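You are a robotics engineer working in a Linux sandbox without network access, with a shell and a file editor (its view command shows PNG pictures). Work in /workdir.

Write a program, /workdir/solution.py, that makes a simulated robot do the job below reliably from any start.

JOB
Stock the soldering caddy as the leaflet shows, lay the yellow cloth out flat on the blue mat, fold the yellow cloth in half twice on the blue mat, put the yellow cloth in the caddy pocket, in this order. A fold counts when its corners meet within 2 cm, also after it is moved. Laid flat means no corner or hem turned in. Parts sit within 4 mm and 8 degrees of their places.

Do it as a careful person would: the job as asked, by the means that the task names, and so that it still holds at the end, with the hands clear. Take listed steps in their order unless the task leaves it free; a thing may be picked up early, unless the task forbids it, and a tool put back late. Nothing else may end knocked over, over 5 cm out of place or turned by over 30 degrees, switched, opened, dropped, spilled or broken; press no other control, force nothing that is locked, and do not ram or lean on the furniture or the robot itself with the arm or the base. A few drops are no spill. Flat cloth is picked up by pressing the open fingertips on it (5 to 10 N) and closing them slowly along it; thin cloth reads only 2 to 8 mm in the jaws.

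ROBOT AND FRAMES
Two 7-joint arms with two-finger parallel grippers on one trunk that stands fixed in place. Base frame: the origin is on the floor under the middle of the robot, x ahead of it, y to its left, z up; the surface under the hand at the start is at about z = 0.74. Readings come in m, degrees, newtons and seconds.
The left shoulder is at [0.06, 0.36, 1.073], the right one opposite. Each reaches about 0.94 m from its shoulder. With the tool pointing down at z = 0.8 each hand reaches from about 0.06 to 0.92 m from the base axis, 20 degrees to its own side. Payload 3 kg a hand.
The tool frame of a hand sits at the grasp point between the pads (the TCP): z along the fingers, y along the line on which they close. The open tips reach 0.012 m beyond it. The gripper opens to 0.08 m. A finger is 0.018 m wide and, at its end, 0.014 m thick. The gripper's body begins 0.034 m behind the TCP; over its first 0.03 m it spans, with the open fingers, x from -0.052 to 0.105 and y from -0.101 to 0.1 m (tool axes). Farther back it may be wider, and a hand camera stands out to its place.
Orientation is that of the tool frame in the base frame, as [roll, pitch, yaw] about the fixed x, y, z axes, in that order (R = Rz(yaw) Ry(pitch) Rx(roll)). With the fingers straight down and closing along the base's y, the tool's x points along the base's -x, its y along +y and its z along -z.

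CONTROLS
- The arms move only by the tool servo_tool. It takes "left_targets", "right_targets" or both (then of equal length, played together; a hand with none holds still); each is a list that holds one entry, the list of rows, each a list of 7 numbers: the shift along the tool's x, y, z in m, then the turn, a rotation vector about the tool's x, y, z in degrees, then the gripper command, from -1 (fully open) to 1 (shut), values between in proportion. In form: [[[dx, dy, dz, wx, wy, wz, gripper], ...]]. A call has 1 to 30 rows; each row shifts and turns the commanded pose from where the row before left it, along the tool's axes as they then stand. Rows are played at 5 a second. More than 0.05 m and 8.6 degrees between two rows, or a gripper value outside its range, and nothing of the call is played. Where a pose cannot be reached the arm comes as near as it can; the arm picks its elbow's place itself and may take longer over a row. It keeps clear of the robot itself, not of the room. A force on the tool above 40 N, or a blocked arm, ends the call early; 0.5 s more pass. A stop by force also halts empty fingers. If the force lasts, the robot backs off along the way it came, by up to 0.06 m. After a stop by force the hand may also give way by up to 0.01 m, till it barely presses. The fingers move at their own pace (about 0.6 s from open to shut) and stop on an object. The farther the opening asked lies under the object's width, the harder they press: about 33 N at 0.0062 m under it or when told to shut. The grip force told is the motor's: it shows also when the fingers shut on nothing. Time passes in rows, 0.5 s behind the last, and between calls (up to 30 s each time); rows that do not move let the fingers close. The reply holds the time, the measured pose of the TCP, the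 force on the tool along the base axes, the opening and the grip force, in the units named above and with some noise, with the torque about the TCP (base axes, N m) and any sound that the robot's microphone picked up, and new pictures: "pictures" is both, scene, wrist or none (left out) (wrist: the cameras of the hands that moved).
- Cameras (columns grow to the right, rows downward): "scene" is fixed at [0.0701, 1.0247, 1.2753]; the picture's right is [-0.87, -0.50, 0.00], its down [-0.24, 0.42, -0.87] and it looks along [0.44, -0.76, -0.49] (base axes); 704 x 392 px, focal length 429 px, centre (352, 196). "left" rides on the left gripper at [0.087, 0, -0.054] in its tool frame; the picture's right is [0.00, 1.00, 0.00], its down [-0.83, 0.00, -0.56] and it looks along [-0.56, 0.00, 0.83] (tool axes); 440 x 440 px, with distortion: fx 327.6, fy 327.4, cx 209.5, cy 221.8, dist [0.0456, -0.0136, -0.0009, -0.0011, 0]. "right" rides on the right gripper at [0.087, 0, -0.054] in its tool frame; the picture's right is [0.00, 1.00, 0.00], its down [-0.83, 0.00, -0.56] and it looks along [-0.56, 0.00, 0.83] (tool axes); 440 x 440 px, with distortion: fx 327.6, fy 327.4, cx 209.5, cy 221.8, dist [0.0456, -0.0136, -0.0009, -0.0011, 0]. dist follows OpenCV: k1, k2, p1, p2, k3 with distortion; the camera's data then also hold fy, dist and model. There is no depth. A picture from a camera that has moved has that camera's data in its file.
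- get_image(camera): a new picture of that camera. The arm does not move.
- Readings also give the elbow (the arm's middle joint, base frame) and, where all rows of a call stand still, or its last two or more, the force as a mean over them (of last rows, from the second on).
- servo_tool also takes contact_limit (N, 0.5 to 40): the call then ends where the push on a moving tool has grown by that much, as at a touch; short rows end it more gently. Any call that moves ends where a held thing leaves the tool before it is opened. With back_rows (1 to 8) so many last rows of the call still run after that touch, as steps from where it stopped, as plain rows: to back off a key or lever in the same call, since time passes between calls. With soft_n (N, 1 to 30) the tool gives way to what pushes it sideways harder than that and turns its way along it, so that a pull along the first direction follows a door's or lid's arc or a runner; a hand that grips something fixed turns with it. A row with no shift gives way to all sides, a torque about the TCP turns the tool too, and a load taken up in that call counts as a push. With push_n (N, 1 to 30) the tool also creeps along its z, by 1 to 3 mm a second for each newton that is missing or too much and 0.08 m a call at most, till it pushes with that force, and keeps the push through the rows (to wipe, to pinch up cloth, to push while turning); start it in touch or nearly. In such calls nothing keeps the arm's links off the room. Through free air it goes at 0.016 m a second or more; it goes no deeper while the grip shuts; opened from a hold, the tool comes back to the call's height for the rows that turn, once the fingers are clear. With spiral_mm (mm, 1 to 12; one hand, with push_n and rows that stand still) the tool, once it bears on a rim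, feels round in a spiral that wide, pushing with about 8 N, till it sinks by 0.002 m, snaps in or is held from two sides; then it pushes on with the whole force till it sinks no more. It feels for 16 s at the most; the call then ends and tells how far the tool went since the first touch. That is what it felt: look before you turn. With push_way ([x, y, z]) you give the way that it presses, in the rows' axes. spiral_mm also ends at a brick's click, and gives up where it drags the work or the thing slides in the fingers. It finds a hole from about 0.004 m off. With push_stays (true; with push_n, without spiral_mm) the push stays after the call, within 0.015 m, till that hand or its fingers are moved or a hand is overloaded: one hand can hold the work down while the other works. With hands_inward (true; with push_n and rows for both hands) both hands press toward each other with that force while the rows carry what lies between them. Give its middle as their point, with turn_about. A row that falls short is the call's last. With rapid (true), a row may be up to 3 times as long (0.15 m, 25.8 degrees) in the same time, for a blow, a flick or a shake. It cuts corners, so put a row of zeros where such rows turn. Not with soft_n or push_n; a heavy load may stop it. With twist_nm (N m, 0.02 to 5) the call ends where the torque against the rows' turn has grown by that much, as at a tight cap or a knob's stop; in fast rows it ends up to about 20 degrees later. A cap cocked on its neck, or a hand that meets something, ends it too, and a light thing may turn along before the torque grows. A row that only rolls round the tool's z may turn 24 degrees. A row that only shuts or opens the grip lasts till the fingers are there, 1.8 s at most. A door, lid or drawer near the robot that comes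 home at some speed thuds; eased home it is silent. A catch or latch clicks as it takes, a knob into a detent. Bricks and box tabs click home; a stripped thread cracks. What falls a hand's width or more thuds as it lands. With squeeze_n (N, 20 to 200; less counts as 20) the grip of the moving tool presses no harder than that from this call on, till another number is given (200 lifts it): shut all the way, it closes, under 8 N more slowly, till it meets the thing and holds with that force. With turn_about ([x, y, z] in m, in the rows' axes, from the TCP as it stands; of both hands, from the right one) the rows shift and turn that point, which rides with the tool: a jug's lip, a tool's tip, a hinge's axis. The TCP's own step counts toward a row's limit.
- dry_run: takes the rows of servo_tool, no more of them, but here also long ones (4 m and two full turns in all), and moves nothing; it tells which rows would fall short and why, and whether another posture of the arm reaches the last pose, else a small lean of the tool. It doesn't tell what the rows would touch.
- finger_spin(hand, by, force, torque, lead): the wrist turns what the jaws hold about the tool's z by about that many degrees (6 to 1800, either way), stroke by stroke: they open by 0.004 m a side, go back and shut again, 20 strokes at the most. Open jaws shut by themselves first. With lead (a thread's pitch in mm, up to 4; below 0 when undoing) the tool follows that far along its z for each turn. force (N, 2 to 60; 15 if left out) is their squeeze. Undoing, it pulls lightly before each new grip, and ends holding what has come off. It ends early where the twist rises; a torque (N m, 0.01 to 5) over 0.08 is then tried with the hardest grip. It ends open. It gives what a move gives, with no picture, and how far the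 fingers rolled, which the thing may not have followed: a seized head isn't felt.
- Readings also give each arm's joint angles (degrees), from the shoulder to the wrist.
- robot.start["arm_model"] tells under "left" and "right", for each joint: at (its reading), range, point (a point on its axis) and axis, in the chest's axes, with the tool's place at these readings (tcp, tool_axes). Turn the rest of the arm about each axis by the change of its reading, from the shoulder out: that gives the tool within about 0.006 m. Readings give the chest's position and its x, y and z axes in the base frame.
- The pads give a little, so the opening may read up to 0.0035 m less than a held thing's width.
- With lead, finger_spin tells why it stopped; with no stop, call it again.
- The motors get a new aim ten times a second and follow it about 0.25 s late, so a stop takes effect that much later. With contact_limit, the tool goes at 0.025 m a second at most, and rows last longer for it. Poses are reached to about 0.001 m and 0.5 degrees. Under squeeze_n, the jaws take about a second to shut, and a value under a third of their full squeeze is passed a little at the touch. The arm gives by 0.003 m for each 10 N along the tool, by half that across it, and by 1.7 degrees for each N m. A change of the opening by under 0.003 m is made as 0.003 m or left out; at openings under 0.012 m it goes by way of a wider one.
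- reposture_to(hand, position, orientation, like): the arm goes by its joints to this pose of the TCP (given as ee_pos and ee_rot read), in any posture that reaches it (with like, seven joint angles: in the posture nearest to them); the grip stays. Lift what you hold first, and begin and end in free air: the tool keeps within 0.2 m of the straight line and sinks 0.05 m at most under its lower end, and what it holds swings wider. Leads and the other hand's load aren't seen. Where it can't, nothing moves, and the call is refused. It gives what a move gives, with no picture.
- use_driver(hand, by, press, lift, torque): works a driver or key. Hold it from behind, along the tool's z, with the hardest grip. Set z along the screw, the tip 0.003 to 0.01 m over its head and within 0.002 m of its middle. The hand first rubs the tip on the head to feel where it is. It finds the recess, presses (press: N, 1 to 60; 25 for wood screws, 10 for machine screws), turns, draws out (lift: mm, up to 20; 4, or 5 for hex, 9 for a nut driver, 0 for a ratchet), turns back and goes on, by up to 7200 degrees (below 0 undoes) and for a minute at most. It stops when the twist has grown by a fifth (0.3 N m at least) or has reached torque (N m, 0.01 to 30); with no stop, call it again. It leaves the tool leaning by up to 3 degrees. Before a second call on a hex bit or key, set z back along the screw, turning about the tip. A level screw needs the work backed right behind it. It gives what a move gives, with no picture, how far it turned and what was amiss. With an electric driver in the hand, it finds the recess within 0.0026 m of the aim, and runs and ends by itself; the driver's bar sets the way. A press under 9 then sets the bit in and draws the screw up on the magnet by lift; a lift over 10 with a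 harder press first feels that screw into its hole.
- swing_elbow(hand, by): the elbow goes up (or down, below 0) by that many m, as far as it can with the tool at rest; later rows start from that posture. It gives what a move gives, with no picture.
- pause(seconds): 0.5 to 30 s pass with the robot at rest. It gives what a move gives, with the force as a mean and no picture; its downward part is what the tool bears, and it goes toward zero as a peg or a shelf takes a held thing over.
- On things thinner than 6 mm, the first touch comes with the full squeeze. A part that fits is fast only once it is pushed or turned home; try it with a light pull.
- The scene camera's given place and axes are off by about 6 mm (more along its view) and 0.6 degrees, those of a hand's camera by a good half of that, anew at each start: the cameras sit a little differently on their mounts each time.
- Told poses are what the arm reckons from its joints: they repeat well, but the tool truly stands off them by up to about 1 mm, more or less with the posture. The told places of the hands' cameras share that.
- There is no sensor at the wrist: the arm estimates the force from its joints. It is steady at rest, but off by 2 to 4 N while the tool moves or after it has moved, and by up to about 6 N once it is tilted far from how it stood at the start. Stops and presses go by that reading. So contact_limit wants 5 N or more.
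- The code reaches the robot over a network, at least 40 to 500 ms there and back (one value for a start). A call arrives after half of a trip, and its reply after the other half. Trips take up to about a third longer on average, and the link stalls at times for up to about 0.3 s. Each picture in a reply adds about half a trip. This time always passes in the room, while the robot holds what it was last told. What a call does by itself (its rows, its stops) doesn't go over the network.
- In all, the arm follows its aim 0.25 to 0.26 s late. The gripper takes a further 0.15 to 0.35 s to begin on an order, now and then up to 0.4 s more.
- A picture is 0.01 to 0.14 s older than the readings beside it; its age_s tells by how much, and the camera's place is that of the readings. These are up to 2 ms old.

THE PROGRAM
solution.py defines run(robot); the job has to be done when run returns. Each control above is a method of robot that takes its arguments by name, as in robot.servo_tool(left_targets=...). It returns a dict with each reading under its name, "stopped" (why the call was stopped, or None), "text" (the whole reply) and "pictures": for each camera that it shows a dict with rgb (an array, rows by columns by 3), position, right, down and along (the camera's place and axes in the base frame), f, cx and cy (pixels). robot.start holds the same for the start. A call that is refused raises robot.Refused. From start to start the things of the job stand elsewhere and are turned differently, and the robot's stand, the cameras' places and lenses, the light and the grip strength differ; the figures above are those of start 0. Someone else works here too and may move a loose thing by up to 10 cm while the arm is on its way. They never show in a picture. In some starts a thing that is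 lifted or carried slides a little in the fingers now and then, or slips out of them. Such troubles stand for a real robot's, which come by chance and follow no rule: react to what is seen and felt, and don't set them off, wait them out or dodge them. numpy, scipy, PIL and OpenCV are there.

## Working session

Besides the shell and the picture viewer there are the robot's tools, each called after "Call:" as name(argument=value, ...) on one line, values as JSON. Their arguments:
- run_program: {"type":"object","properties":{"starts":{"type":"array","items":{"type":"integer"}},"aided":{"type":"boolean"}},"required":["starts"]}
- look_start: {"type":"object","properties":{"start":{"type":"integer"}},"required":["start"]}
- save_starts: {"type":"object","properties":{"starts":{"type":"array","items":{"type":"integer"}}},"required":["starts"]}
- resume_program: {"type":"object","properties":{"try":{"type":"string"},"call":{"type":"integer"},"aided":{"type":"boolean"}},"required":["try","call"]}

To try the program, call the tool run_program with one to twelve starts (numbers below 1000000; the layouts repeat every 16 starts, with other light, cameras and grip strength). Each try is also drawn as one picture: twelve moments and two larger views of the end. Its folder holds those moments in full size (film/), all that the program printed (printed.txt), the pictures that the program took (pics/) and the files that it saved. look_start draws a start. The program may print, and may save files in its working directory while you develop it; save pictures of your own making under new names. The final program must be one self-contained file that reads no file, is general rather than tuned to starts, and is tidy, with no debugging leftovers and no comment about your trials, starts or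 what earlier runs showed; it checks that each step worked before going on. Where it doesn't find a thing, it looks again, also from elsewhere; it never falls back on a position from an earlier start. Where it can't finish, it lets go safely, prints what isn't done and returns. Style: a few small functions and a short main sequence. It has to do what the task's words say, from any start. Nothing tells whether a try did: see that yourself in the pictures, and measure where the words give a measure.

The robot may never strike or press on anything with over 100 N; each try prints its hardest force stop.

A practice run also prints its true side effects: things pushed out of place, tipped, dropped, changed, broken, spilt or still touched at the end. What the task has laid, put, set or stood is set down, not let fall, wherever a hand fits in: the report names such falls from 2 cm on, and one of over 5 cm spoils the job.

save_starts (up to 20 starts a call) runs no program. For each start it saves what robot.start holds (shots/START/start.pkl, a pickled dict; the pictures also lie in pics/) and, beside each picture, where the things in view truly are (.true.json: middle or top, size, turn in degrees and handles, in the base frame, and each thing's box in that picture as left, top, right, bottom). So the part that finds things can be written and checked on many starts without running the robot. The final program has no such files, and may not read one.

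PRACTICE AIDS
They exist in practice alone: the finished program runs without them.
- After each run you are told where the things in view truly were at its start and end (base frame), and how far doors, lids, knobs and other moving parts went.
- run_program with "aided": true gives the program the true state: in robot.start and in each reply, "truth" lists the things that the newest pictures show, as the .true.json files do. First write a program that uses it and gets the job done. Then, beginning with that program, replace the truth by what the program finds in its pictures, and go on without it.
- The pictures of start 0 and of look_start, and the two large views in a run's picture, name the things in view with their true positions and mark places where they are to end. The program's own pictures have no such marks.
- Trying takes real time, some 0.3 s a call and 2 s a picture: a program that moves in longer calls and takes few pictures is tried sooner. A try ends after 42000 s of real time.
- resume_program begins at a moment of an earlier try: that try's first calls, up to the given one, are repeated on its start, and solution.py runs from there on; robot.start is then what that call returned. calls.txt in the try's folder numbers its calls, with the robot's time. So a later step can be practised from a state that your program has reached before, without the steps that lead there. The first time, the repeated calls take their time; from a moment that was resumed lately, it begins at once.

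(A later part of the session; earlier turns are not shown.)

```bash
cd /workdir && cat src/a_core.py
```

```text
import itertools

import cv2
import numpy as np
from scipy import ndimage
from scipy.optimize import least_squares
from scipy.spatial import ConvexHull
from scipy.spatial.transform import Rotation

HANDS = ("left", "right")
SHOULDER = {"left": np.array([0.06, 0.36, 1.073]), "right": np.array([0.06, -0.36, 1.073])}
LENS = np.array([0.087, 0.0, -0.054])
UP = np.array([0.0, 0.0, 1.0])
DOWN = np.diag([-1.0, 1.0, -1.0])
MAT = 0.74


class Unfinished(Exception):
    """The job can't be taken any further."""


# ---------------------------------------------------------------- geometry

def unit(v):
    return np.asarray(v, float) / max(np.linalg.norm(v), 1e-12)


def norm(v):
    return np.linalg.norm(v, axis=-1)


def turn(axis, degrees):
    return Rotation.from_rotvec(unit(axis) * degrees, degrees=True).as_matrix()


def swing(a, b):
    """The least turn that takes one unit vector to another."""
    return turn(np.cross(a, b), np.degrees(np.arctan2(norm(np.cross(a, b)), a @ b)))


def heading(v):
    return np.degrees(np.arctan2(v[1], v[0]))


def toward(degrees):
    return np.array([np.cos(np.radians(degrees)), np.sin(np.radians(degrees))])


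def across(v):
    """The level vector a quarter turn to the left of v."""
    return np.array([-v[1], v[0]])


def nearest(angle, to, period=360):
    return to + (angle - to + period / 2) % period - period / 2


def above(xy, height):
    return np.array([xy[0], xy[1], MAT + height])


def compose(a, b):
    """A pose given in the axes of another; a pose is a place and axes."""
    return a[0] + a[1] @ b[0], a[1] @ b[1]


def inverse(pose):
    return -pose[0] @ pose[1], pose[1].T


def shifted(pose, x):
    return pose[0] + x[:3], Rotation.from_rotvec(x[3:]).as_matrix() @ pose[1]


def placed(points, pose):
    return pose[0] + points @ pose[1].T


def raised(pose, by):
    return pose[0] + UP * by, pose[1]


def angle_between(R, S):
    return np.degrees(Rotation.from_matrix(S.T @ R).magnitude())


def tool(yaw=0.0, pitch=0.0):
    """Fingers down and turned by yaw; a pitch above 0 swings the tips to the camera's side."""
    return turn(UP, yaw) @ turn([0, 1, 0], pitch) @ DOWN


def leaned(R, way, degrees):
    """R with the fingertips swung toward a level direction."""
    return turn([way[1], -way[0], 0], degrees) @ R


def easy_yaw(hand, p):
    """The yaw at which the last wrist joint is in the middle of its range."""
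    return heading(p[:2] - SHOULDER[hand][:2]) + (-45 if hand == "left" else 45)


def reach_left(hand, p, R=DOWN):
    """How far inside the arm's reach a pose lies (below 0: outside)."""
    wrist = p - 0.21 * R[:, 2] - SHOULDER[hand]
    return min(0.718 - np.hypot(norm(wrist[:2]) - 0.088, wrist[2]), norm(wrist[:2]) - 0.315)


def in_reach(hand, p, R):
    """The pose, leaned as little as the arm needs to get there."""
    out = unit(p[:2] - SHOULDER[hand][:2])
    tries = (leaned(R, out, lean) for lean in sorted(range(-40, 42, 2), key=abs))
    return p, next((S for S in tries if reach_left(hand, p, S) > 0.004), R)


def tip_depth(R, opening):
    """How far the fingertips reach below the TCP."""
    return abs(R[2]) @ [0.009, opening / 2 + 0.014, 0.012]


def box(low, high):
    return np.array(list(itertools.product(*zip(low, high))), float)


def circle(radius, z):
    return np.c_[toward(np.arange(0, 360, 10)).T * radius, np.full(36, z)]


def fingers(opening):
    """The corners of both fingers in the tool's axes."""
    side = [(0, 0.012), (0.014, 0.012), (0.027, -0.016), (0.027, -0.034), (0, -0.034)]
    return np.array([[(x, s * (opening / 2 + y), z) for y, z in side for x in (-0.01, 0.01)] for s in (1, -1)])


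PALM = [box((-0.023, -0.102, -0.045), (0.023, 0.102, -0.034)), box((-0.03, -0.102, -0.11), (0.03, 0.102, -0.045)),
        box((-0.052, -0.017, -0.088), (0, 0.017, -0.046)), box((0, -0.016, -0.085), (0.116, 0.016, -0.048)),
        np.r_[circle(0.05, -0.27)[::3], circle(0.05, -0.1)[::3]]]


def forearm(hand, p, R):
    """Where the elbow and the wrist are when the elbow is up."""
    shoulder, z = SHOULDER[hand], R[:, 2]
    top = p - 0.21 * z
    wrist = top - 0.088 * unit(top - shoulder - (top - shoulder) @ z * z)
    way, far = unit(wrist - shoulder), norm(wrist - shoulder)
    part = (far ** 2 + 0.327 ** 2 - 0.393 ** 2) / (2 * far)
    return shoulder + part * way + np.sqrt(max(0.327 ** 2 - part ** 2, 0)) * unit(UP - way[2] * way), wrist


def wrist_bend(hand, p, R):
    """The angle between forearm and tool; the wrist flails where it is small."""
    elbow, wrist = forearm(hand, p, R)
    return np.degrees(np.arccos(unit(wrist - elbow) @ R[:, 2]))


def arm_balls(hand, p, R):
    """Balls (middles, radii) that cover the forearm and the hand."""
    body = np.array([[0, 0, -0.21], [0, 0, -0.15], [0, 0.07, -0.07], [0, -0.07, -0.07], [-0.02, 0, -0.07], [0.095, 0, -0.067]])
    return np.r_[np.linspace(*forearm(hand, p, R), 7), placed(body, (p, R))], np.array([0.06] * 8 + [0.05, 0.032, 0.032, 0.032, 0.022])


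def arms_apart(left, right):
    """The clearance between the arms at two poses."""
    (a, r), (b, s) = arm_balls("left", *left), arm_balls("right", *right)
    return (norm(a[:, None] - b) - r[:, None] - s).min()


# ---------------------------------------------------------------- moving

def split(hand, p, R):
    """A pose as place, lean and yaw, in which straight paths stay clear of the wrist's limits."""
    axis = np.cross(-UP, R[:, 2])
    lean = unit(axis) * np.degrees(np.arctan2(norm(axis), -R[2, 2]))
    flat = Rotation.from_rotvec(-lean, degrees=True).as_matrix() @ R @ DOWN
    return np.r_[p, lean[:2], nearest(heading(flat[:, 0]), easy_yaw(hand, p))]


def join(a):
    return a[:3], Rotation.from_rotvec([a[3], a[4], 0], degrees=True).as_matrix() @ tool(a[5])


class Rig:
    """The robot, moved by poses in the base frame."""

    def __init__(self, robot):
        self.robot, self.now = robot, robot.start
        self.opening = {hand: min(self.width(hand), 0.08) for hand in HANDS}
        self.mount = {hand: np.zeros(6) for hand in HANDS}

    def pose(self, hand):
        angles = self.now[hand + "_ee_rot"]
        return np.array(self.now[hand + "_ee_pos"]), Rotation.from_euler("xyz", angles, degrees=True).as_matrix()

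    def width(self, hand):
        return self.now[hand + "_grip_width"]

    def view(self, hand):
        reply = self.robot.get_image(camera=hand)
        note_truth(reply)  #DEV
        p, R = self.pose(hand)
        return View(reply["pictures"][hand], self.mount[hand], p + fingers(self.width(hand)) @ R.T)

    def rows(self, hand, track):
        (p, R), rows = self.pose(hand), []
        for q, S, opening in track:
            spin = Rotation.from_matrix(R.T @ S).as_rotvec(degrees=True)
            rows.append([float(v) for v in (*R.T @ (q - p), *spin, np.clip(1 - opening / 0.04, -1, 1))])
            p, R = q, S
        return [rows]

    def play(self, tracks, **options):
        """Plays one (place, axes, opening) per row and hand; tells why it was stopped, if it was."""
        for call in range(8):
            if not all(self.is_at(h, *track[0][:2], 0.0499, 8.5) for h, track in tracks.items()):
                bridge = self.tracks({h: track[:1] for h, track in tracks.items()}, 0.2)
                tracks = {h: bridge[h] + track[1:] for h, track in tracks.items()}
                log("  LAG", self.now["t"], len(bridge[next(iter(bridge))]))  #DEV
            self.now = self.robot.servo_tool(**{h + "_targets": self.rows(h, track[:30]) for h, track in tracks.items()}, **options)
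            self.opening.update({h: track[:30][-1][2] for h, track in tracks.items()})
            tracks = {h: track[30:] for h, track in tracks.items()}
            note_truth(self.now)  #DEV
            if self.now["stopped"]: log("  STOP", self.now["t"], self.now["stopped"][:150])  #DEV
            if self.now["stopped"] or not any(tracks.values()):
                break
        return self.now["stopped"]

    def tracks(self, ways, speed):
        """Rows through each hand's goals (place, axes or None[, opening]), the hands keeping step."""
        at = {h: np.r_[split(h, *self.pose(h)), self.opening[h]] for h in ways}
        tracks = {h: [] for h in ways}
        for goals in zip(*ways.values()):
            to = {h: np.r_[np.r_[g[0], at[h][3:6]] if g[1] is None else split(h, *g[:2]), g[2] if g[2:] else at[h][6]]
                  for h, g in zip(ways, goals)}
            steps = max(max(norm((to[h] - at[h])[:3]) * 5 / speed, norm((to[h] - at[h])[3:6]) / 7, 1) for h in ways)
            for s, h in itertools.product(np.linspace(0, 1, int(np.ceil(steps)) + 1)[1:], ways):
                a = at[h] + s * (to[h] - at[h])
                tracks[h].append((*join(a), a[6]))
            at = to
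        return tracks

    def move(self, ways, speed=0.2, **options):
        return self.play(self.tracks(ways, speed), **options)

    def is_at(self, hand, p, R, gap=0.003, degrees=1.5):
        q, S = self.pose(hand)
        return norm(q - p) < gap and angle_between(R, S) < degrees

    def go(self, ways, speed=0.24):
        """Moves through free air and makes up for what fell short; tells whether the hands got there."""
        ends = {h: [track[-1]] for h, track in self.tracks(ways, speed).items()}
        for attempt in range(3):
            if self.move(ends if attempt else ways, speed):
                return False
            if all(self.is_at(h, *ends[h][0][:2]) for h in ends):
                return True
            log("  SHORT", self.now["t"], {h: np.round(split(h, *self.pose(h)) - split(h, *ends[h][0][:2]), 3).tolist() for h in ends})  #DEV
        return False

    def can_reach(self, ways):
        """Whether the arms get through the goals, each other and their own limits counted."""
        tracks = {h: track[(len(track) - 1) % 4::4] for h, track in self.tracks(ways, 0.24).items()}
        try:
            text = self.robot.dry_run(**{h + "_targets": self.rows(h, track[-30:]) for h, track in tracks.items()})["text"]
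        except self.robot.Refused as why:
            log("  REFUSED", why)  #DEV
            return False
        if "every row is in reach" not in text: log("  dry", text[:400].replace("\n", " "))  #DEV
        return "every row is in reach" in text

    def unwind(self, hand, goal=None):
        """Brings an elbow that has swung aside back up, or a stuck arm to its goal; the hand must be in free air."""
        angles, (p, R) = self.now[hand + "_joint angles"], goal or self.pose(hand)
        if abs(angles[2]) < 25 and (abs(angles[4]) < 25 or R[2, 2] > -0.95) and self.is_at(hand, p, R, 0.02, 8):
            return
        side, out = 1 if hand == "right" else -1, heading(p[:2] - SHOULDER[hand][:2])
        like = [side * out, 0, 0, 120, 0, 60, side * (out - split(hand, p, R)[5])]
        try:
            self.now = self.robot.reposture_to(hand=hand, position=p.tolist(), like=[float(a) for a in like],
                                               orientation=Rotation.from_matrix(R).as_euler("xyz", degrees=True).tolist())
            log("  unwind", hand, angles, self.now[hand + "_joint angles"])  #DEV
        except self.robot.Refused as why:
            log("  unwind refused", why)  #DEV
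            pass

    def travel(self, hand, p, R):
        """Takes the empty hand to a pose high over the bench, keeping it off its shoulder."""
        here, out = self.pose(hand)[0], self.pose(hand)[0] - SHOULDER[hand]
        clear = here + np.r_[unit(out[:2]) * max(0.42 - norm(out[:2]), 0), max(MAT + 0.16 - here[2], 0)]
        self.go({hand: [(clear, None)] * bool(norm(clear - here) > 0.01) + [(p, R, 0.08)]})
        self.unwind(hand, (p, R))

    def lift(self, hands, height):
        """Takes the hands straight up to at least this height over the mat."""
        self.move({h: [(np.maximum(self.pose(h)[0], [-9, -9, MAT + height]), None)] for h in hands})
```

```bash
cd /workdir && cat src/f_cloth.py
```

```text
# ---------------------------------------------------------------- the cloth: taking it and laying it

BITE, GAP, INSET = 0.045, 0.008, 0.015
THICK = 0.002


class Pinch:
    """A grip on the cloth's edge: one finger on the mat outside it, the other on the cloth."""

    def __init__(self, hand, point, normal, to_partner, layers=1, bite=BITE):
        self.hand, self.point, self.normal, self.layers, self.bite = hand, point, normal, layers, bite
        inward = across(normal) * np.sign(across(normal) @ to_partner)
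        self.yaw = heading(inward)
        self.upright = leaned(tool(self.yaw), inward, np.interp(norm(to_partner), [0.13, 0.22], [14 if hand == "left" else 22, 0]))
        self.R = leaned(self.upright, -normal, (0.4 + 1.6 * layers) * BITE / bite)
        self.start, self.end = point - normal * (bite - GAP) / 2, point - normal * (bite - 0.006)

    def pose(self, xy, height, turned=0.0):
        """The pose that has the shut fingertips at a height over the mat."""
        p, R = in_reach(self.hand, above(xy, height + 0.012), turn(UP, turned) @ self.upright)
        return above(xy, height + tip_depth(R, 0.002)), R

    def pressing(self, height):
        return in_reach(self.hand, above(self.start, height + THICK * self.layers + tip_depth(self.R, self.bite + GAP)), self.R)

    def margin(self, terrain):
        """The least room that the reach, the mat's edge and the things on the bench leave to this grip."""
        p = above(self.start, 0.004 + tip_depth(self.R, self.bite + GAP))
        wrist = abs(nearest(self.yaw - easy_yaw(self.hand, p), 0))
        reach = min(reach_left(self.hand, above(xy, 0.014), self.R) for xy in (self.start, self.end))
        on_mat = (self.point + self.normal * (GAP + 0.014) - terrain.bench.corner)[0] + 0.008
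        return min(reach + 0.01, on_mat, (150 - wrist) / 1000, terrain.room_for_hand((p, self.R), self.bite + GAP))

    def stretch(self):
        """How far the arm is out beyond the folded postures in which a pressing hand chatters."""
        return norm(self.end - 0.21 * self.R[:2, 2] - SHOULDER[self.hand][:2]) - 0.47


def edge_grips(left, right, outward, layers, bite=BITE):
    """Both hands' grips on the edge between two corners."""
    along = unit(left - right)
    normal = across(along) * np.sign(across(along) @ outward)
    left, right = left - along * INSET, right + along * INSET
    return [Pinch("left", left, normal, right - left, layers, bite), Pinch("right", right, normal, left - right, layers, bite)]


def elbow_room(grips):
    return min(arms_apart(*((above(xy, 0.014), g.R) for g, xy in zip(grips, places)))
               for places in ([g.start for g in grips], [g.end for g in grips]))


def come_over(rig, grips):
    """Brings the open hands just over their grips, the left one from its own side."""
    if all(g.hand == "left" for g in grips):
        rig.travel("right", *RIGHT_REST)
    for g in grips[::-1]:
        p, R = g.pressing(0.12)
        aside = [0, 0.12, 0.03] if g.hand == "left" and len(grips) > 1 else 0
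        if not rig.go({g.hand: [in_reach(g.hand, p + aside, g.R) + (g.bite + GAP,)]}):
            return False
    return rig.go({g.hand: [g.pressing(height) for height in (0.08, 0.035, 0.02, 0.012, 0.008)] for g in grips})


def pinch_up(rig, grips):
    """Presses the open fingers on the cloth's edge and shuts them slowly; lets go again unless all hands hold it."""
    hands, floor = [g.hand for g in grips], THICK * grips[0].layers
    if come_over(rig, grips):
        for attempt in range(3):
            wide = min(grips[0].bite + GAP, max(rig.width(hand) for hand in hands))
            openings = np.r_[[wide] * (2 if attempt else 5), np.arange(wide - 0.005, 0.011 + floor, -0.005), [0.01 + floor] * 2]
            shifts = (wide - np.r_[wide, wide, openings[:-2]]) / 2
            stop = rig.play({g.hand: [(rig.pose(g.hand)[0] - np.r_[g.normal, 0] * s, rig.pose(g.hand)[1], opening)
                                      for s, opening in zip(shifts, openings)] for g in grips}, push_n=7, squeeze_n=200)
            if not stop or max(rig.width(hand) for hand in hands) < 0.026:
                break
        rig.play({hand: [(*raised(rig.pose(hand), 0.001), 0)] * 4 for hand in hands}, pictures=PICS)
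        say(rig, "pinched %d bite %.3f stretch %s" % (grips[0].layers, grips[0].bite, np.round([g.stretch() for g in grips], 2)), hands)  #DEV
        if all(rig.width(hand) > 0.0009 for hand in hands):
            return True
    log("  PINCH FAILED")  #DEV
    rig.play({hand: [(*raised(rig.pose(hand), up), 0.03) for up in (0.003, 0.004, 0.005, 0.02, 0.05)] for hand in hands})
    return False


class Carry:
    """The hands that hold the cloth; they move as one, given by their middle and the heading along the held edge."""

    def __init__(self, rig, grips):
        self.rig, self.grips, self.hands = rig, grips, [g.hand for g in grips]
        places = [rig.pose(g.hand)[0][:2] if rig else g.end for g in grips]
        self.start, self.half = np.mean(places, 0), norm(places[0] - places[-1]) / 2
        self.line = nearest(heading(places[0] - places[-1] if self.half else across(grips[0].normal)), 80)

    def poses(self, middle, height, line):
        return [g.pose(middle + toward(line) * self.half * side, height, line - self.line) for g, side in zip(self.grips, (1, -1))]

    def move(self, stages, speed, **options):
        return self.rig.move(dict(zip(self.hands, zip(*(self.poses(*stage) for stage in stages)))), speed, **options)

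    def lift(self, over, to, height, line):
        """Peels the cloth off the mat and takes it, hanging, to a place."""
        over = (self.start + over) / 2
        stages = [(self.start, 0.04, self.line), (over, height * 0.7, self.line)]
        stages += [(over + (to - over) * s, height + 0.02, self.line + (line - self.line) * s) for s in (0.2, 0.4, 0.6, 0.8, 1)]
        self.move(stages + [(to, height, line)] * 3, 0.18, pictures=PICS)

    def tighten(self, middle, height, line):
        """Parts the hands till the cloth between them is taut."""
        track, before = [], self.half
        for self.half in np.arange(before, min(before + 0.07, 0.175) + 0.003, 0.0025):
            track.append([pose + (0,) for pose in self.poses(middle, height, line)])
        self.rig.play(dict(zip(HANDS, zip(*track))), contact_limit=6)
        self.half = norm(self.rig.pose("left")[0] - self.rig.pose("right")[0]) / 2 - 0.003
        say(self.rig, "tightened %.3f to %.3f" % (2 * before, 2 * self.half))  #DEV

    def lay(self, hem, way, length, laid, line, floor=0.0, drag=0.05):
        """Lays so much of the hanging length along a way, the trailing hem ending at a place."""
        top = floor + length
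        stages = [(hem - way * drag, top + 0.012), (hem - way * (drag - 0.04), top - 0.008), (hem + way * (laid + 0.025), top - laid - 0.01)]
        self.move([stage + (line,) for stage in stages], 0.12, pictures=PICS)

    def let_go(self, way, wipe=1.0):
        """Opens the fingers so that the hem between them unrolls along the way; one that ends turned over is wiped open."""
        grip, poses = self.grips[0], {hand: self.rig.pose(hand) for hand in self.hands}
        flipped = poses[grip.hand][1][:2, 1] @ way * (grip.upright[:2, 1] @ grip.normal) < 0
        say(self.rig, "let go flipped %s way %s" % (flipped, way.round(2)), self.hands)  #DEV
        if flipped:
            steps = [(0, 0, 0.03), (0, 0, 0.03)] + [(s, 0, 0.03) for s in np.arange(0.014, min(grip.bite + 0.03, wipe), 0.012)]
        else:
            opening = np.linspace(0.02, grip.bite + GAP, 6)
            steps = [(s / 2, 0, w) for s, w in zip(np.r_[0, 0, opening], np.r_[opening, opening[-1], opening[-1]])]
        steps += [(steps[-1][0], up, steps[-1][2]) for up in (0.02, 0.05)]
        tracks = {hand: [] for hand in self.hands}
        for (hand, (p, R)), (s, up, opening) in itertools.product(poses.items(), steps):
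            q, S = in_reach(hand, p + np.r_[way * s, up], R)
            tracks[hand].append((q + UP * (tip_depth(S, opening) - tip_depth(R, 0.002)), S, opening))
        self.rig.play(tracks, pictures=PICS)


# ---------------------------------------------------------------- the cloth: where to lay it

def corners_of(middle, u, deep, wide):
    """Near left, far left, far right and near right."""
    return np.array([middle + u * deep / 2 * a + across(u) * wide / 2 * b for a, b in ((-1, 1), (1, 1), (1, -1), (-1, -1))])


def room_on_mat(terrain, corners):
    x, y = (corners - terrain.bench.corner).T
    return min(x.min() - 0.005, y.min() + 0.405, terrain.room(np.c_[corners, [MAT + 0.003] * 4]).min() - 0.012)


def carry_margins(terrain, grips, line, stages):
    """The room for both hands at these stages (middle, height, how far they may lean to reach) of laying the cloth."""
    carry = Carry(None, grips)
    for middle, height, lean in stages:
        for g, side in zip(grips, (1, -1)):
            yield lean + reach_left(g.hand, above(middle + toward(line) * carry.half * side, height), turn(UP, line - carry.line) @ g.upright)
        poses = carry.poses(middle, height, line)
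        yield 2 * (arms_apart(*poses) - 0.04)
        yield from (terrain.room_for_hand(pose, 0.03) + 0.01 for pose in poses)


def grip_margins(terrain, grips):
    yield from (g.stretch() / 2 + 0.015 for g in grips)
    yield 2 * (elbow_room(grips) - 0.04)
    yield from (g.margin(terrain) for g in grips)


def flat_margins(terrain, middle, u):
    """The room for laying the open cloth from far to near and for taking its far edge."""
    corners = corners_of(middle, u, SIDE, SIDE)
    yield room_on_mat(terrain, corners)
    grips = edge_grips(corners[1], corners[2], u, 1, NEAT)
    yield from grip_margins(terrain, grips)
    yield from carry_margins(terrain, grips, heading(u) + 90, [(middle - u * 0.11, 0.01, 0.06), (middle + u * 0.17, 0.27, 0.12)])


def strip_margins(terrain, middle, u):
    """The room for the first fold, which leaves a strip along u, for the second fold and for picking up the result."""
    corners, way = corners_of(middle, u, SIDE, SIDE / 2), across(u)
    yield room_on_mat(terrain, corners)
    grips = edge_grips(corners[1], corners[2], u, 2, NEAT2)
    yield from grip_margins(terrain, grips)
    yield from carry_margins(terrain, grips, heading(way), [(middle - u * 0.11, 0.012, 0.03), (middle - u * 0.18, 0.012, 0.07)])
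    stages = [(middle + way * 0.04, 0.01, 0.04), (middle + way * 0.11, 0.01, 0.07), (middle - way * 0.085, 0.1, 0.08)]
    yield from carry_margins(terrain, edge_grips(corners[1], corners[0], way, 1), heading(u), stages)
    yield stack_grip(terrain, corners_of(middle - u * SIDE / 4, u, SIDE / 2, SIDE / 2), u)[0]


def best_place(terrain, headings, margins):
    """The middle and the direction that leave the most room."""
    best, most = None, -1.0
    for step in (0.02, 0.005):
        centre, angles = (best[0], heading(best[1]) + np.array([-3, 0, 3])) if best else (terrain.bench.corner + [0.21, -0.18], headings)
        for x, y, angle in itertools.product(*[range(-2, 3) if best else sorted(range(-4, 5), key=abs)] * 2, angles):
            place, least = (centre + step * np.array([x, y]), toward(angle)), 1.0
            for margin in margins(terrain, *place):
                least = min(least, margin)
                if least <= most:
                    break
            else:
                best, most = place, least
    log("  place", best[0] - terrain.bench.corner, heading(best[1]), np.round(list(margins(terrain, *best)), 3))  #DEV
    return best


# ---------------------------------------------------------------- the cloth: laying it flat

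def sweep(rig, terrain, shape, tried):
    """Lifts the cloth by a tip with one hand and draws it out, so that a corner of it trails."""
    grips, corner = [], terrain.bench.corner
    for i, hand, side in itertools.product(shape.tips or [0], HANDS, (1, -1)):
        out = shape.line(i - 15, i + 15)[1]
        grip = Pinch(hand, shape[i] - out * 0.004, out, across(out) * side)
        worth = shape.corner(i)[1] + 8 * norm(shape[i] - shape.middle) - sum(norm(shape[i] - p) < 0.06 for p in tried)
        worth += 0.2 * (hand == "right") - abs(nearest(grip.yaw - easy_yaw(hand, above(shape[i], 0)), 0)) / 1000
        grips.append((worth + 30 * min(grip.margin(terrain), 0) - 2 * (grip.margin(terrain) < 0) + 15 * min(grip.stretch(), 0), grip))
    grip = max(grips, key=lambda pair: pair[0])[1]
    hand, row = grip.hand, min(0.29, 0.58 - corner[0])
    end, way = (corner + [row, -0.37], toward(-87)) if hand == "right" else (corner + [row - 0.14, -0.07], toward(125))
    log("  sweep", hand, grip.point)  #DEV
    if not pinch_up(rig, [grip]):
        return tried + [grip.point]
    R = tool(nearest(grip.yaw + heading(way) - heading(grip.normal), easy_yaw(hand, above(end, 0)), 180))
    back = max(s for s in np.arange(0.1, 0.34, 0.02) if s < 0.11 or reach_left(hand, above(end - way * s, 0.36)) > -0.1)
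    rig.go({hand: [(above(grip.end, 0.06), None), in_reach(hand, above(shape.middle, 0.3), grip.R), in_reach(hand, above(end - way * back, 0.38), R)]})
    rig.move({hand: [in_reach(hand, above(end - way * back * s, z), R) for s, z in ((0.85, 0.31), (0.55, 0.19), (0.1, 0.045), (0, 0.03))]})
    Carry(rig, [grip]).let_go(way, 0.04)
    return [end + way * BITE / 2]


def spread_choices(shape):
    """Pairs of places on the outline to lift the cloth by, each with its worth; the first is a corner."""
    looks = {i: shape.corner(i)[1] for i in shape.tips}
    for i, s in itertools.product(shape.tips, (-1, 1)):
        first = shape.line(i + 2 * s, i + 14 * s)
        for k in range(60, 200):
            j = i + k * s
            length, other = norm(shape[j] - shape[i]), looks.get(j % len(shape.ring))
            if other is not None and -0.06 < length - SIDE < 0.02:
                worth = looks[i] + other + (0.2 + looks[i] * other) * np.exp(-((length - SIDE + 0.005) / 0.02) ** 2)
                yield worth - 8 * shape.waviness(i, j), first, shape.line(j - 14 * s, j - 2 * s)
            elif k % 4 == 0 and 0.14 < length < 0.28 and shape.waviness(j - 14, j + 14) < 0.008:
                worth = 1.5 * looks[i] - 2 * abs(length - 0.22) - 10 * shape.waviness(j - 14, j + 14)
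                yield worth - 5 * shape.waviness(i, j), first, shape.line(j - 9, j + 9)


def plan_spread(terrain, shape, tried):
    """The best two grips that the hands can take, and the hand that has the corner."""
    plans = []
    for (worth, *places), hands in itertools.product(spread_choices(shape), (HANDS, HANDS[::-1])):
        apart, bite = places[0][0] - places[1][0], NEAT if worth > 1.3 and shape.area > 0.6 * SIDE ** 2 else BITE
        grips = sorted((Pinch(h, *place, apart * s, 1, bite) for h, place, s in zip(hands, places, (-1, 1))), key=lambda g: g.hand)
        line = nearest(heading(grips[0].end - grips[1].end), 80)
        if -5 < line < 175:
            worth -= abs(line - 90) / 400 + sum(0.25 * (norm(g.point - p) < 0.05) for g in grips for p in tried)
            plans.append((worth + 6 * sum(min(g.stretch(), 0) for g in grips), grips, hands[0]))
    for worth, grips, lead in sorted(plans, key=lambda plan: -plan[0]):
        if worth > -0.3 and min(g.margin(terrain) for g in grips) > 0 and elbow_room(grips) > 0.055:
            log("  plan", worth, lead, np.array([g.point for g in grips]), elbow_room(grips))  #DEV
            return grips, lead


def spread(rig, shape, place, tried, grips, lead):
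    """Lifts the cloth with both hands till it hangs free, and lays it down from far to near."""
    if not pinch_up(rig, grips):
        return tried + [g.point for g in grips] * 2
    carry, (middle, u) = Carry(rig, grips), place
    line, length = heading(u) + 90, SIDE - grips[0].bite
    carry.lift(shape.middle, middle + u * 0.1, length + 0.04, line)
    if carry.half < SIDE / 2 - INSET - 0.005:
        carry.tighten(middle + u * 0.1, length + 0.04, line)
    rest = max(SIDE / 2 - INSET - carry.half - 0.015, 0)
    end = middle - u * (length - SIDE / 2) + toward(line) * (rest if lead == "left" else -rest)
    length += min(rest, 0.025)
    carry.lay(end + u * length, -u, length, length - 0.045, line)
    carry.move([(end, 0.005, line)], 0.1)
    carry.let_go(-u)
    return [rig.pose(hand)[0][:2] for hand in HANDS]


def lay_flat(rig, terrain):
    """Works the cloth open step by step; gives its shape and the grips on its far edge once it lies flat."""
    tried, place = [], best_place(terrain, range(0, 21, 5), flat_margins)
    for attempt in range(TRIES):
        shape = look_at_cloth(rig, terrain.bench)
        grips = edge_grips(*shape.rectangle(place[1])[0][1:3], place[1], 1, NEAT)
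        if shape.is_flat(place[1]) and min(grip_margins(terrain, grips)) > -0.005:
            return shape, grips
        plan = shape.area > 0.3 * SIDE ** 2 and plan_spread(terrain, shape, tried)
        tried = spread(rig, shape, place, tried, *plan) if plan else sweep(rig, terrain, shape, tried)
    raise Unfinished("the cloth could not be laid flat")


# ---------------------------------------------------------------- the cloth: folding it

def turn_over(carry, corners, way, angles):
    """Takes the held edge along an arc over the fold to the two corners of the lower half, and lets it go there."""
    grip, line = carry.grips[0], nearest(heading(corners[0] - corners[1]), 80)
    way = across(toward(line)) * np.sign(across(toward(line)) @ way)
    fold, radius, stack = corners.mean(0) - way * SIDE / 2, SIDE / 2 - grip.bite + 0.007, 2 * THICK * grip.layers
    carry.move([(fold + way * radius * toward(a)[0], stack + 0.002 + 0.9 * radius * toward(a)[1], line) for a in angles], 0.09, pictures=PICS)
    carry.let_go(way)


def corner_below(rig, hand, way, outward):
    """The corner of the cloth's lower half that a hand has just laid down."""
    shape, p = cloth_in(rig.view(hand), 0.008), rig.pose(hand)[0][:2]
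    near = (norm(shape.ring - p) < 0.16) & ((shape.ring - p) @ way > 0.03)
    return shape.ring[np.argmax(np.where(near, shape.ring @ (way + outward), -9))]


def fold_in_air(rig, shape, grips, place):
    """Lifts the cloth by an edge, lays its lower half to the right and the held half back onto it; gives the lower corners."""
    carry, (middle, u) = Carry(rig, grips), place
    way, line, length = across(u), heading(u), SIDE - grips[0].bite
    hem = middle + way * SIDE / 4
    carry.lift(shape.middle, hem + way * 0.05, length + 0.012, line)
    carry.lay(hem, -way, length, 0.06, line)
    corners = np.array([corner_below(rig, hand, way, u * side) for hand, side in zip(HANDS, (1, -1))])
    log("  below", hem, corners); cl("  true")  #DEV
    carry.move([(corners.mean(0) - way * (SIDE / 2 + 0.018), length - SIDE / 2, line)], 0.12)
    turn_over(carry, corners, way, (90, 65, 40, 20, 7, 0))
    return corners


def nudge(rig, terrain, place, shift, layers):
    """Presses the left fingertips on the top layer and slides it."""
    poses = [in_reach("left", above(place, 0.02), tool(yaw)) for yaw in easy_yaw("left", above(place, 0)) + np.array([0, -45, 45, -90, 90])]
    R = max(poses, key=lambda pose: min(terrain.room_for_hand(pose, 0), 0.02 + abs(shift).max()))[1]
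    p, count = above(place, THICK * layers + tip_depth(R, 0)), int(norm(shift) / 0.004) + 1
    rig.travel("right", *RIGHT_REST)
    if rig.go({"left": [(p + UP * up, R, 0) for up in (0.14, 0.04, 0.015, 0.008, 0.004)]}):
        p = rig.pose("left")[0]
        rig.play({"left": [(p + np.r_[shift, 0] * s, R, 0) for s in np.clip(np.arange(-4, count + 3) / count, 0, 1)]}, push_n=5)
        say(rig, "nudged %s by %s" % (place.round(3), shift.round(3)), ["left"])  #DEV
    rig.move({"left": [raised(rig.pose("left"), up) for up in (0.004, 0.012, 0.06)]})


def stack_grip(terrain, corners, u):
    """The best grip on the closed corner of the twice folded cloth, with its margin."""
    point, normal = (corners[2], unit(u - across(u))) if DIAGONAL else (corners[1:3].mean(0), u)
    grips = [Pinch(hand, point - normal * 0.004 * DIAGONAL, normal, across(normal) * side, 4) for hand, side in zip(HANDS, (-1, 1))]
    return max(((min(g.margin(terrain), g.stretch() / 2 + 0.015), g) for g in grips), key=lambda pair: pair[0])


def into_pocket(rig, terrain, shape, grip):
    """Lifts the folded cloth and lays it into the pocket, the other side up."""
    carry, way, size = Carry(rig, [grip]), toward(-135 if DIAGONAL else 180), SIDE / 2 * (2 ** 0.5 if DIAGONAL else 1)
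    line, length, floor = heading(across(-way)), size - BITE, HOLE_FLOOR - MAT
    hem = terrain.bench.pocket - way * size / 2 - [0, 0.008]
    carry.lift(shape.middle, hem - way * 0.025, length + 0.055, line)
    carry.lay(hem, way, length, length - 0.04, line, floor, 0.025)
    carry.move([(hem + way * length, floor + 0.012, line)], 0.08, pictures=PICS)
    log("  pocket room", terrain.room_for_hand(rig.pose(grip.hand), 0.03))  #DEV
    carry.let_go(way, 0.03)
```

```bash
cd /workdir && cat exp/e21.py exp/dbg.py && cat src/e_shape.py
```

```text
PICS='wrist'; TRIES=10
NEAT=[.045,.07][VAR%2]; NEAT2=[.045,.06][VAR%2]; DIAGONAL=(VAR//2)%2
def true(): return np.array(TRUTH['yellow cloth']['own_corners'])
def gaps(tag):
    c=true(); log(tag,'gaps',np.sort([norm(c[i]-c[j]) for i in range(4) for j in range(i)]).round(3),'z',((c[:,2]-MAT)*1000).round())
def depths(shape,way):
    c=shape.rectangle(way)[0]; return np.array([(c[1]-c[0])@way,(c[2]-c[3])@way]),c
def run(robot):
    rig=Rig(robot); note_truth(robot.start); log('VARIANT',NEAT,DIAGONAL)
    try: chain(rig)
    except Unfinished as why: print('UNFINISHED',why)
    say(rig,'END')
def chain(rig):
    bench=meet_bench(rig)
    for p in bench.parts: p.pose=bench.seat(p,90)
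    look_at_cloth(rig,bench); bench.free=ndimage.minimum_filter1d(bench.free,25); terrain=Terrain(bench,bench.solids())
    shape,grips=lay_flat(rig,terrain); log('FLAT',rig.now['t']); gaps('FLAT')
    c=true(); top=[int(np.argmin(norm(c[:,:2]-g.point))) for g in grips]
    low=[min((j for j in range(4) if j not in top),key=lambda j:norm(c[j]-c[i])) for i in top]
    place=best_place(terrain,range(20,71,10),strip_margins); middle,u=place; way=across(u)
    if not pinch_up(rig,grips): return
    lower=fold_in_air(rig,shape,grips,place)
    for k in range(4):
        shape=look_at_cloth(rig,bench,middle,.006); gaps('ONCE'); c=true(); g=(c[low]-c[top])[:,:2]; D,R=depths(shape,way)
        log('  EST',(2*D[::-1]-SIDE).round(3),'true along',(g@way).round(3),'lateral',(g@u).round(3),'lower err',(lower-c[low,:2]).round(3))
        i=int(np.argmax(norm(g)))
        if k==3 or norm(g[i])<.007 or norm(g[i])>.08: break
        nudge(rig,terrain,c[top[i],:2]-way*.045-u*(1-2*i)*.035,g[i],2)
    if norm(g).max()>.04: return
    R=shape.rectangle(u)[0]; u=unit(R[1]+R[2]-R[0]-R[3]); grips=edge_grips(R[1],R[2],u,2,NEAT2); log('  margins',np.round(list(grip_margins(terrain,grips)),3))
    if not pinch_up(rig,grips): return
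    turn_over(Carry(rig,grips),R[[0,3]],-u,(170,150,120,90,65,40,20,7,0))
    middle=R.mean(0)-u*SIDE/4; mv,st=[low[0],top[0]],[low[1],top[1]]
    for k in range(3):
        shape=look_at_cloth(rig,bench,middle,.008); gaps('TWICE'); c=true(); g=(c[st].mean(0)-c[mv].mean(0))[:2]; D,Q=depths(shape,-u)
        log('  EST',(2*D[::-1]-SIDE).round(3),'true along',(g@-u).round(3),'lateral',(g@across(u)).round(3),'rel',((c[[low[1],top[1],top[0],low[0]],:2]-R[0])@np.c_[-u,across(u)]).round(3))
        if k==2 or norm(g)<.007 or norm(g)>.08: break
        nudge(rig,terrain,c[mv].mean(0)[:2]+u*.045-across(u)*.05,g,4)
    m,grip=stack_grip(terrain,shape.rectangle(u)[0],u); log('  stack',m,grip.hand)
    if not pinch_up(rig,[grip]): return
    into_pocket(rig,terrain,shape,grip)
    rig.lift(HANDS,.16); rig.travel('left',above(bench.pocket+[0,.4],.28),tool(-60))
    rig.travel('right',*in_reach('right',*camera_at(above(bench.pocket-[0,.06],.36),70,22))); rig.view('right'); gaps('POCKET'); cl('end')
import time as _time, os as _os
_T0=_time.time()
_LOG=open('log.txt','w')
try: START=int(_os.getcwd().split('start')[-1])
except Exception: START=0
VAR=START//16
TRUTH={}
def log(*a):
    print(*[np.round(x,4).tolist() if isinstance(x,(np.ndarray,np.floating,float)) else x for x in a],file=_LOG,flush=True)
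def note_truth(reply):
    for t in reply.get('truth') or []: TRUTH[t['name']]=t
def say(rig, tag, hands=HANDS):
    n=rig.now
    log(tag, 't',n['t'], 'real %.0f'%(_time.time()-_T0), *[f"| {h[0]} {n[h+'_ee_pos']} F {n[h+'_ft_force']} w {n[h+'_grip_width']}" for h in hands])
def cl(tag):
    c=TRUTH.get('yellow cloth')
    if c: log(tag,c['own_corners'],'open',c['lies_open'],'top',c['top_z'],{k:v for k,v in c.items() if k not in ('name','centre','corners','own_corners','lies_open','top_z','box')} or '')
TN={'mask bottle':'solder mask bottle','tinner pot':'tip tinner pot','paste jar':'solder paste jar'}
def tell(part, text):
    t=TRUTH.get(TN.get(part.name,part.name))
    if not part.pose: return log('  ',part.name,text,'NOT FOUND',t and t['centre'])
    log('  ',part.name,text,'at',part.pose[0].round(3),'tilt %.0f'%part.tilt(),*(['err',((part.pose[0]-t['centre'])*1000).round(1),'true tilt',t['tilt']] if t else []))
# ---------------------------------------------------------------- the cloth: its shape

SIDE = 0.295
STEP = 0.002


class Shape:
    """The cloth's outline on the mat, counterclockwise in even steps, with its tips."""

    def __init__(self, points):
        ring = np.r_[points, points[:1]]
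        along = np.r_[0, np.cumsum(norm(np.diff(ring, axis=0)))]
        ring = np.stack([np.interp(np.arange(0, along[-1], STEP), along, c) for c in ring.T], 1)
        area = cv2.contourArea(ring.astype(np.float32), oriented=True)
        self.ring = ndimage.gaussian_filter1d(ring if area > 0 else ring[::-1], 0.7, axis=0, mode="wrap")
        self.area, self.middle = abs(area), ring.mean(0)
        back, ahead = (np.roll(self.ring, k, 0) - self.ring for k in (12, -12))
        angle = (heading(back.T) - heading(ahead.T)) % 360
        self.tips = list(np.nonzero((angle == ndimage.minimum_filter1d(angle, 21, mode="wrap")) & (angle < 140))[0])

    def __getitem__(self, index):
        return self.ring[index % len(self.ring)]

    def between(self, i, j):
        return self[np.arange(i, j + np.sign(j - i), np.sign(j - i))]

    def line(self, i, j):
        """A point of the outline between two indices, and the outward normal there."""
        points = self.between(min(i, j), max(i, j))
        half = len(points) // 2
        return points.mean(0), -across(unit(points[-half:].mean(0) - points[:half].mean(0)))

    def waviness(self, i, j):
        points = self.between(i, j)
        return abs((points - points[0]) @ across(unit(points[-1] - points[0]))).max()

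    def corner(self, i):
        """Where the hems at a tip would meet, and how much (0 to 1) the tip looks like a flat corner."""
        (a, m), (b, n) = self.line(i - 28, i - 7), self.line(i + 7, i + 28)
        if abs(m @ n) > 0.8:
            return self[i], 0.0
        meet = np.linalg.solve([m, n], [a @ m, b @ n])
        missing = norm(self.between(i - 8, i + 8) - meet).min()
        wavy = sum(self.waviness(i + 2 * s, i + 55 * s) for s in (-1, 1))
        return meet, np.exp(-(m @ n / 0.33) ** 2 - (missing / 0.012) ** 2 - (wavy / 0.028) ** 2)

    def rectangle(self, u):
        """The corners near left, far left, far right and near right, u being the way from near to far."""
        ends = [int(np.argmax(self.ring @ (a * u + b * across(u)))) for a, b in ((-1, 1), (1, 1), (1, -1), (-1, -1))]
        return np.array([self.corner(i)[0] for i in ends]), ends

    def is_flat(self, u):
        corners, ends = self.rectangle(u)
        sides = norm(corners - np.roll(corners, 1, 0))
        missing = [norm(self.ring - c).min() for c in corners]
        dents = [self.waviness(i, i + (j - i) % len(self.ring)) if i != j else 1 for i, j in zip(ends, np.roll(ends, 1))]
        log("  flat?", self.area / SIDE ** 2, sides, np.array(missing), np.array(dents))  #DEV
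        return self.area > 0.945 * SIDE ** 2 and abs(sides - SIDE).max() < 0.022 and max(missing) < 0.01 and max(dents) < 0.018


def cloth_in(view, height=0.002):
    outlines, _ = cv2.findContours(yellow(view).astype(np.uint8), cv2.RETR_EXTERNAL, cv2.CHAIN_APPROX_NONE)
    points = view.on_level(max(outlines, key=cv2.contourArea)[:, 0], MAT + height)[:, :2]
    return Shape(points)


def look_at_cloth(rig, bench, middle=None, height=0.002):
    """The cloth's shape, seen over the whole free strip or from right above a place."""
    rig.lift(HANDS, 0.1)
    rig.travel("left", above(bench.corner + [0.18, 0.42], 0.28), tool(-60))
    wide = camera_at(above(bench.corner + [0.075, -0.2], 0.47), 0, 10)
    rig.travel("right", *(wide if middle is None else camera_at(above(middle, 0.37), 20, 28)))
    view = bench.note(rig.view("right"))
    cl("state" if middle is None else "close")  #DEV
    return cloth_in(view, height)
```

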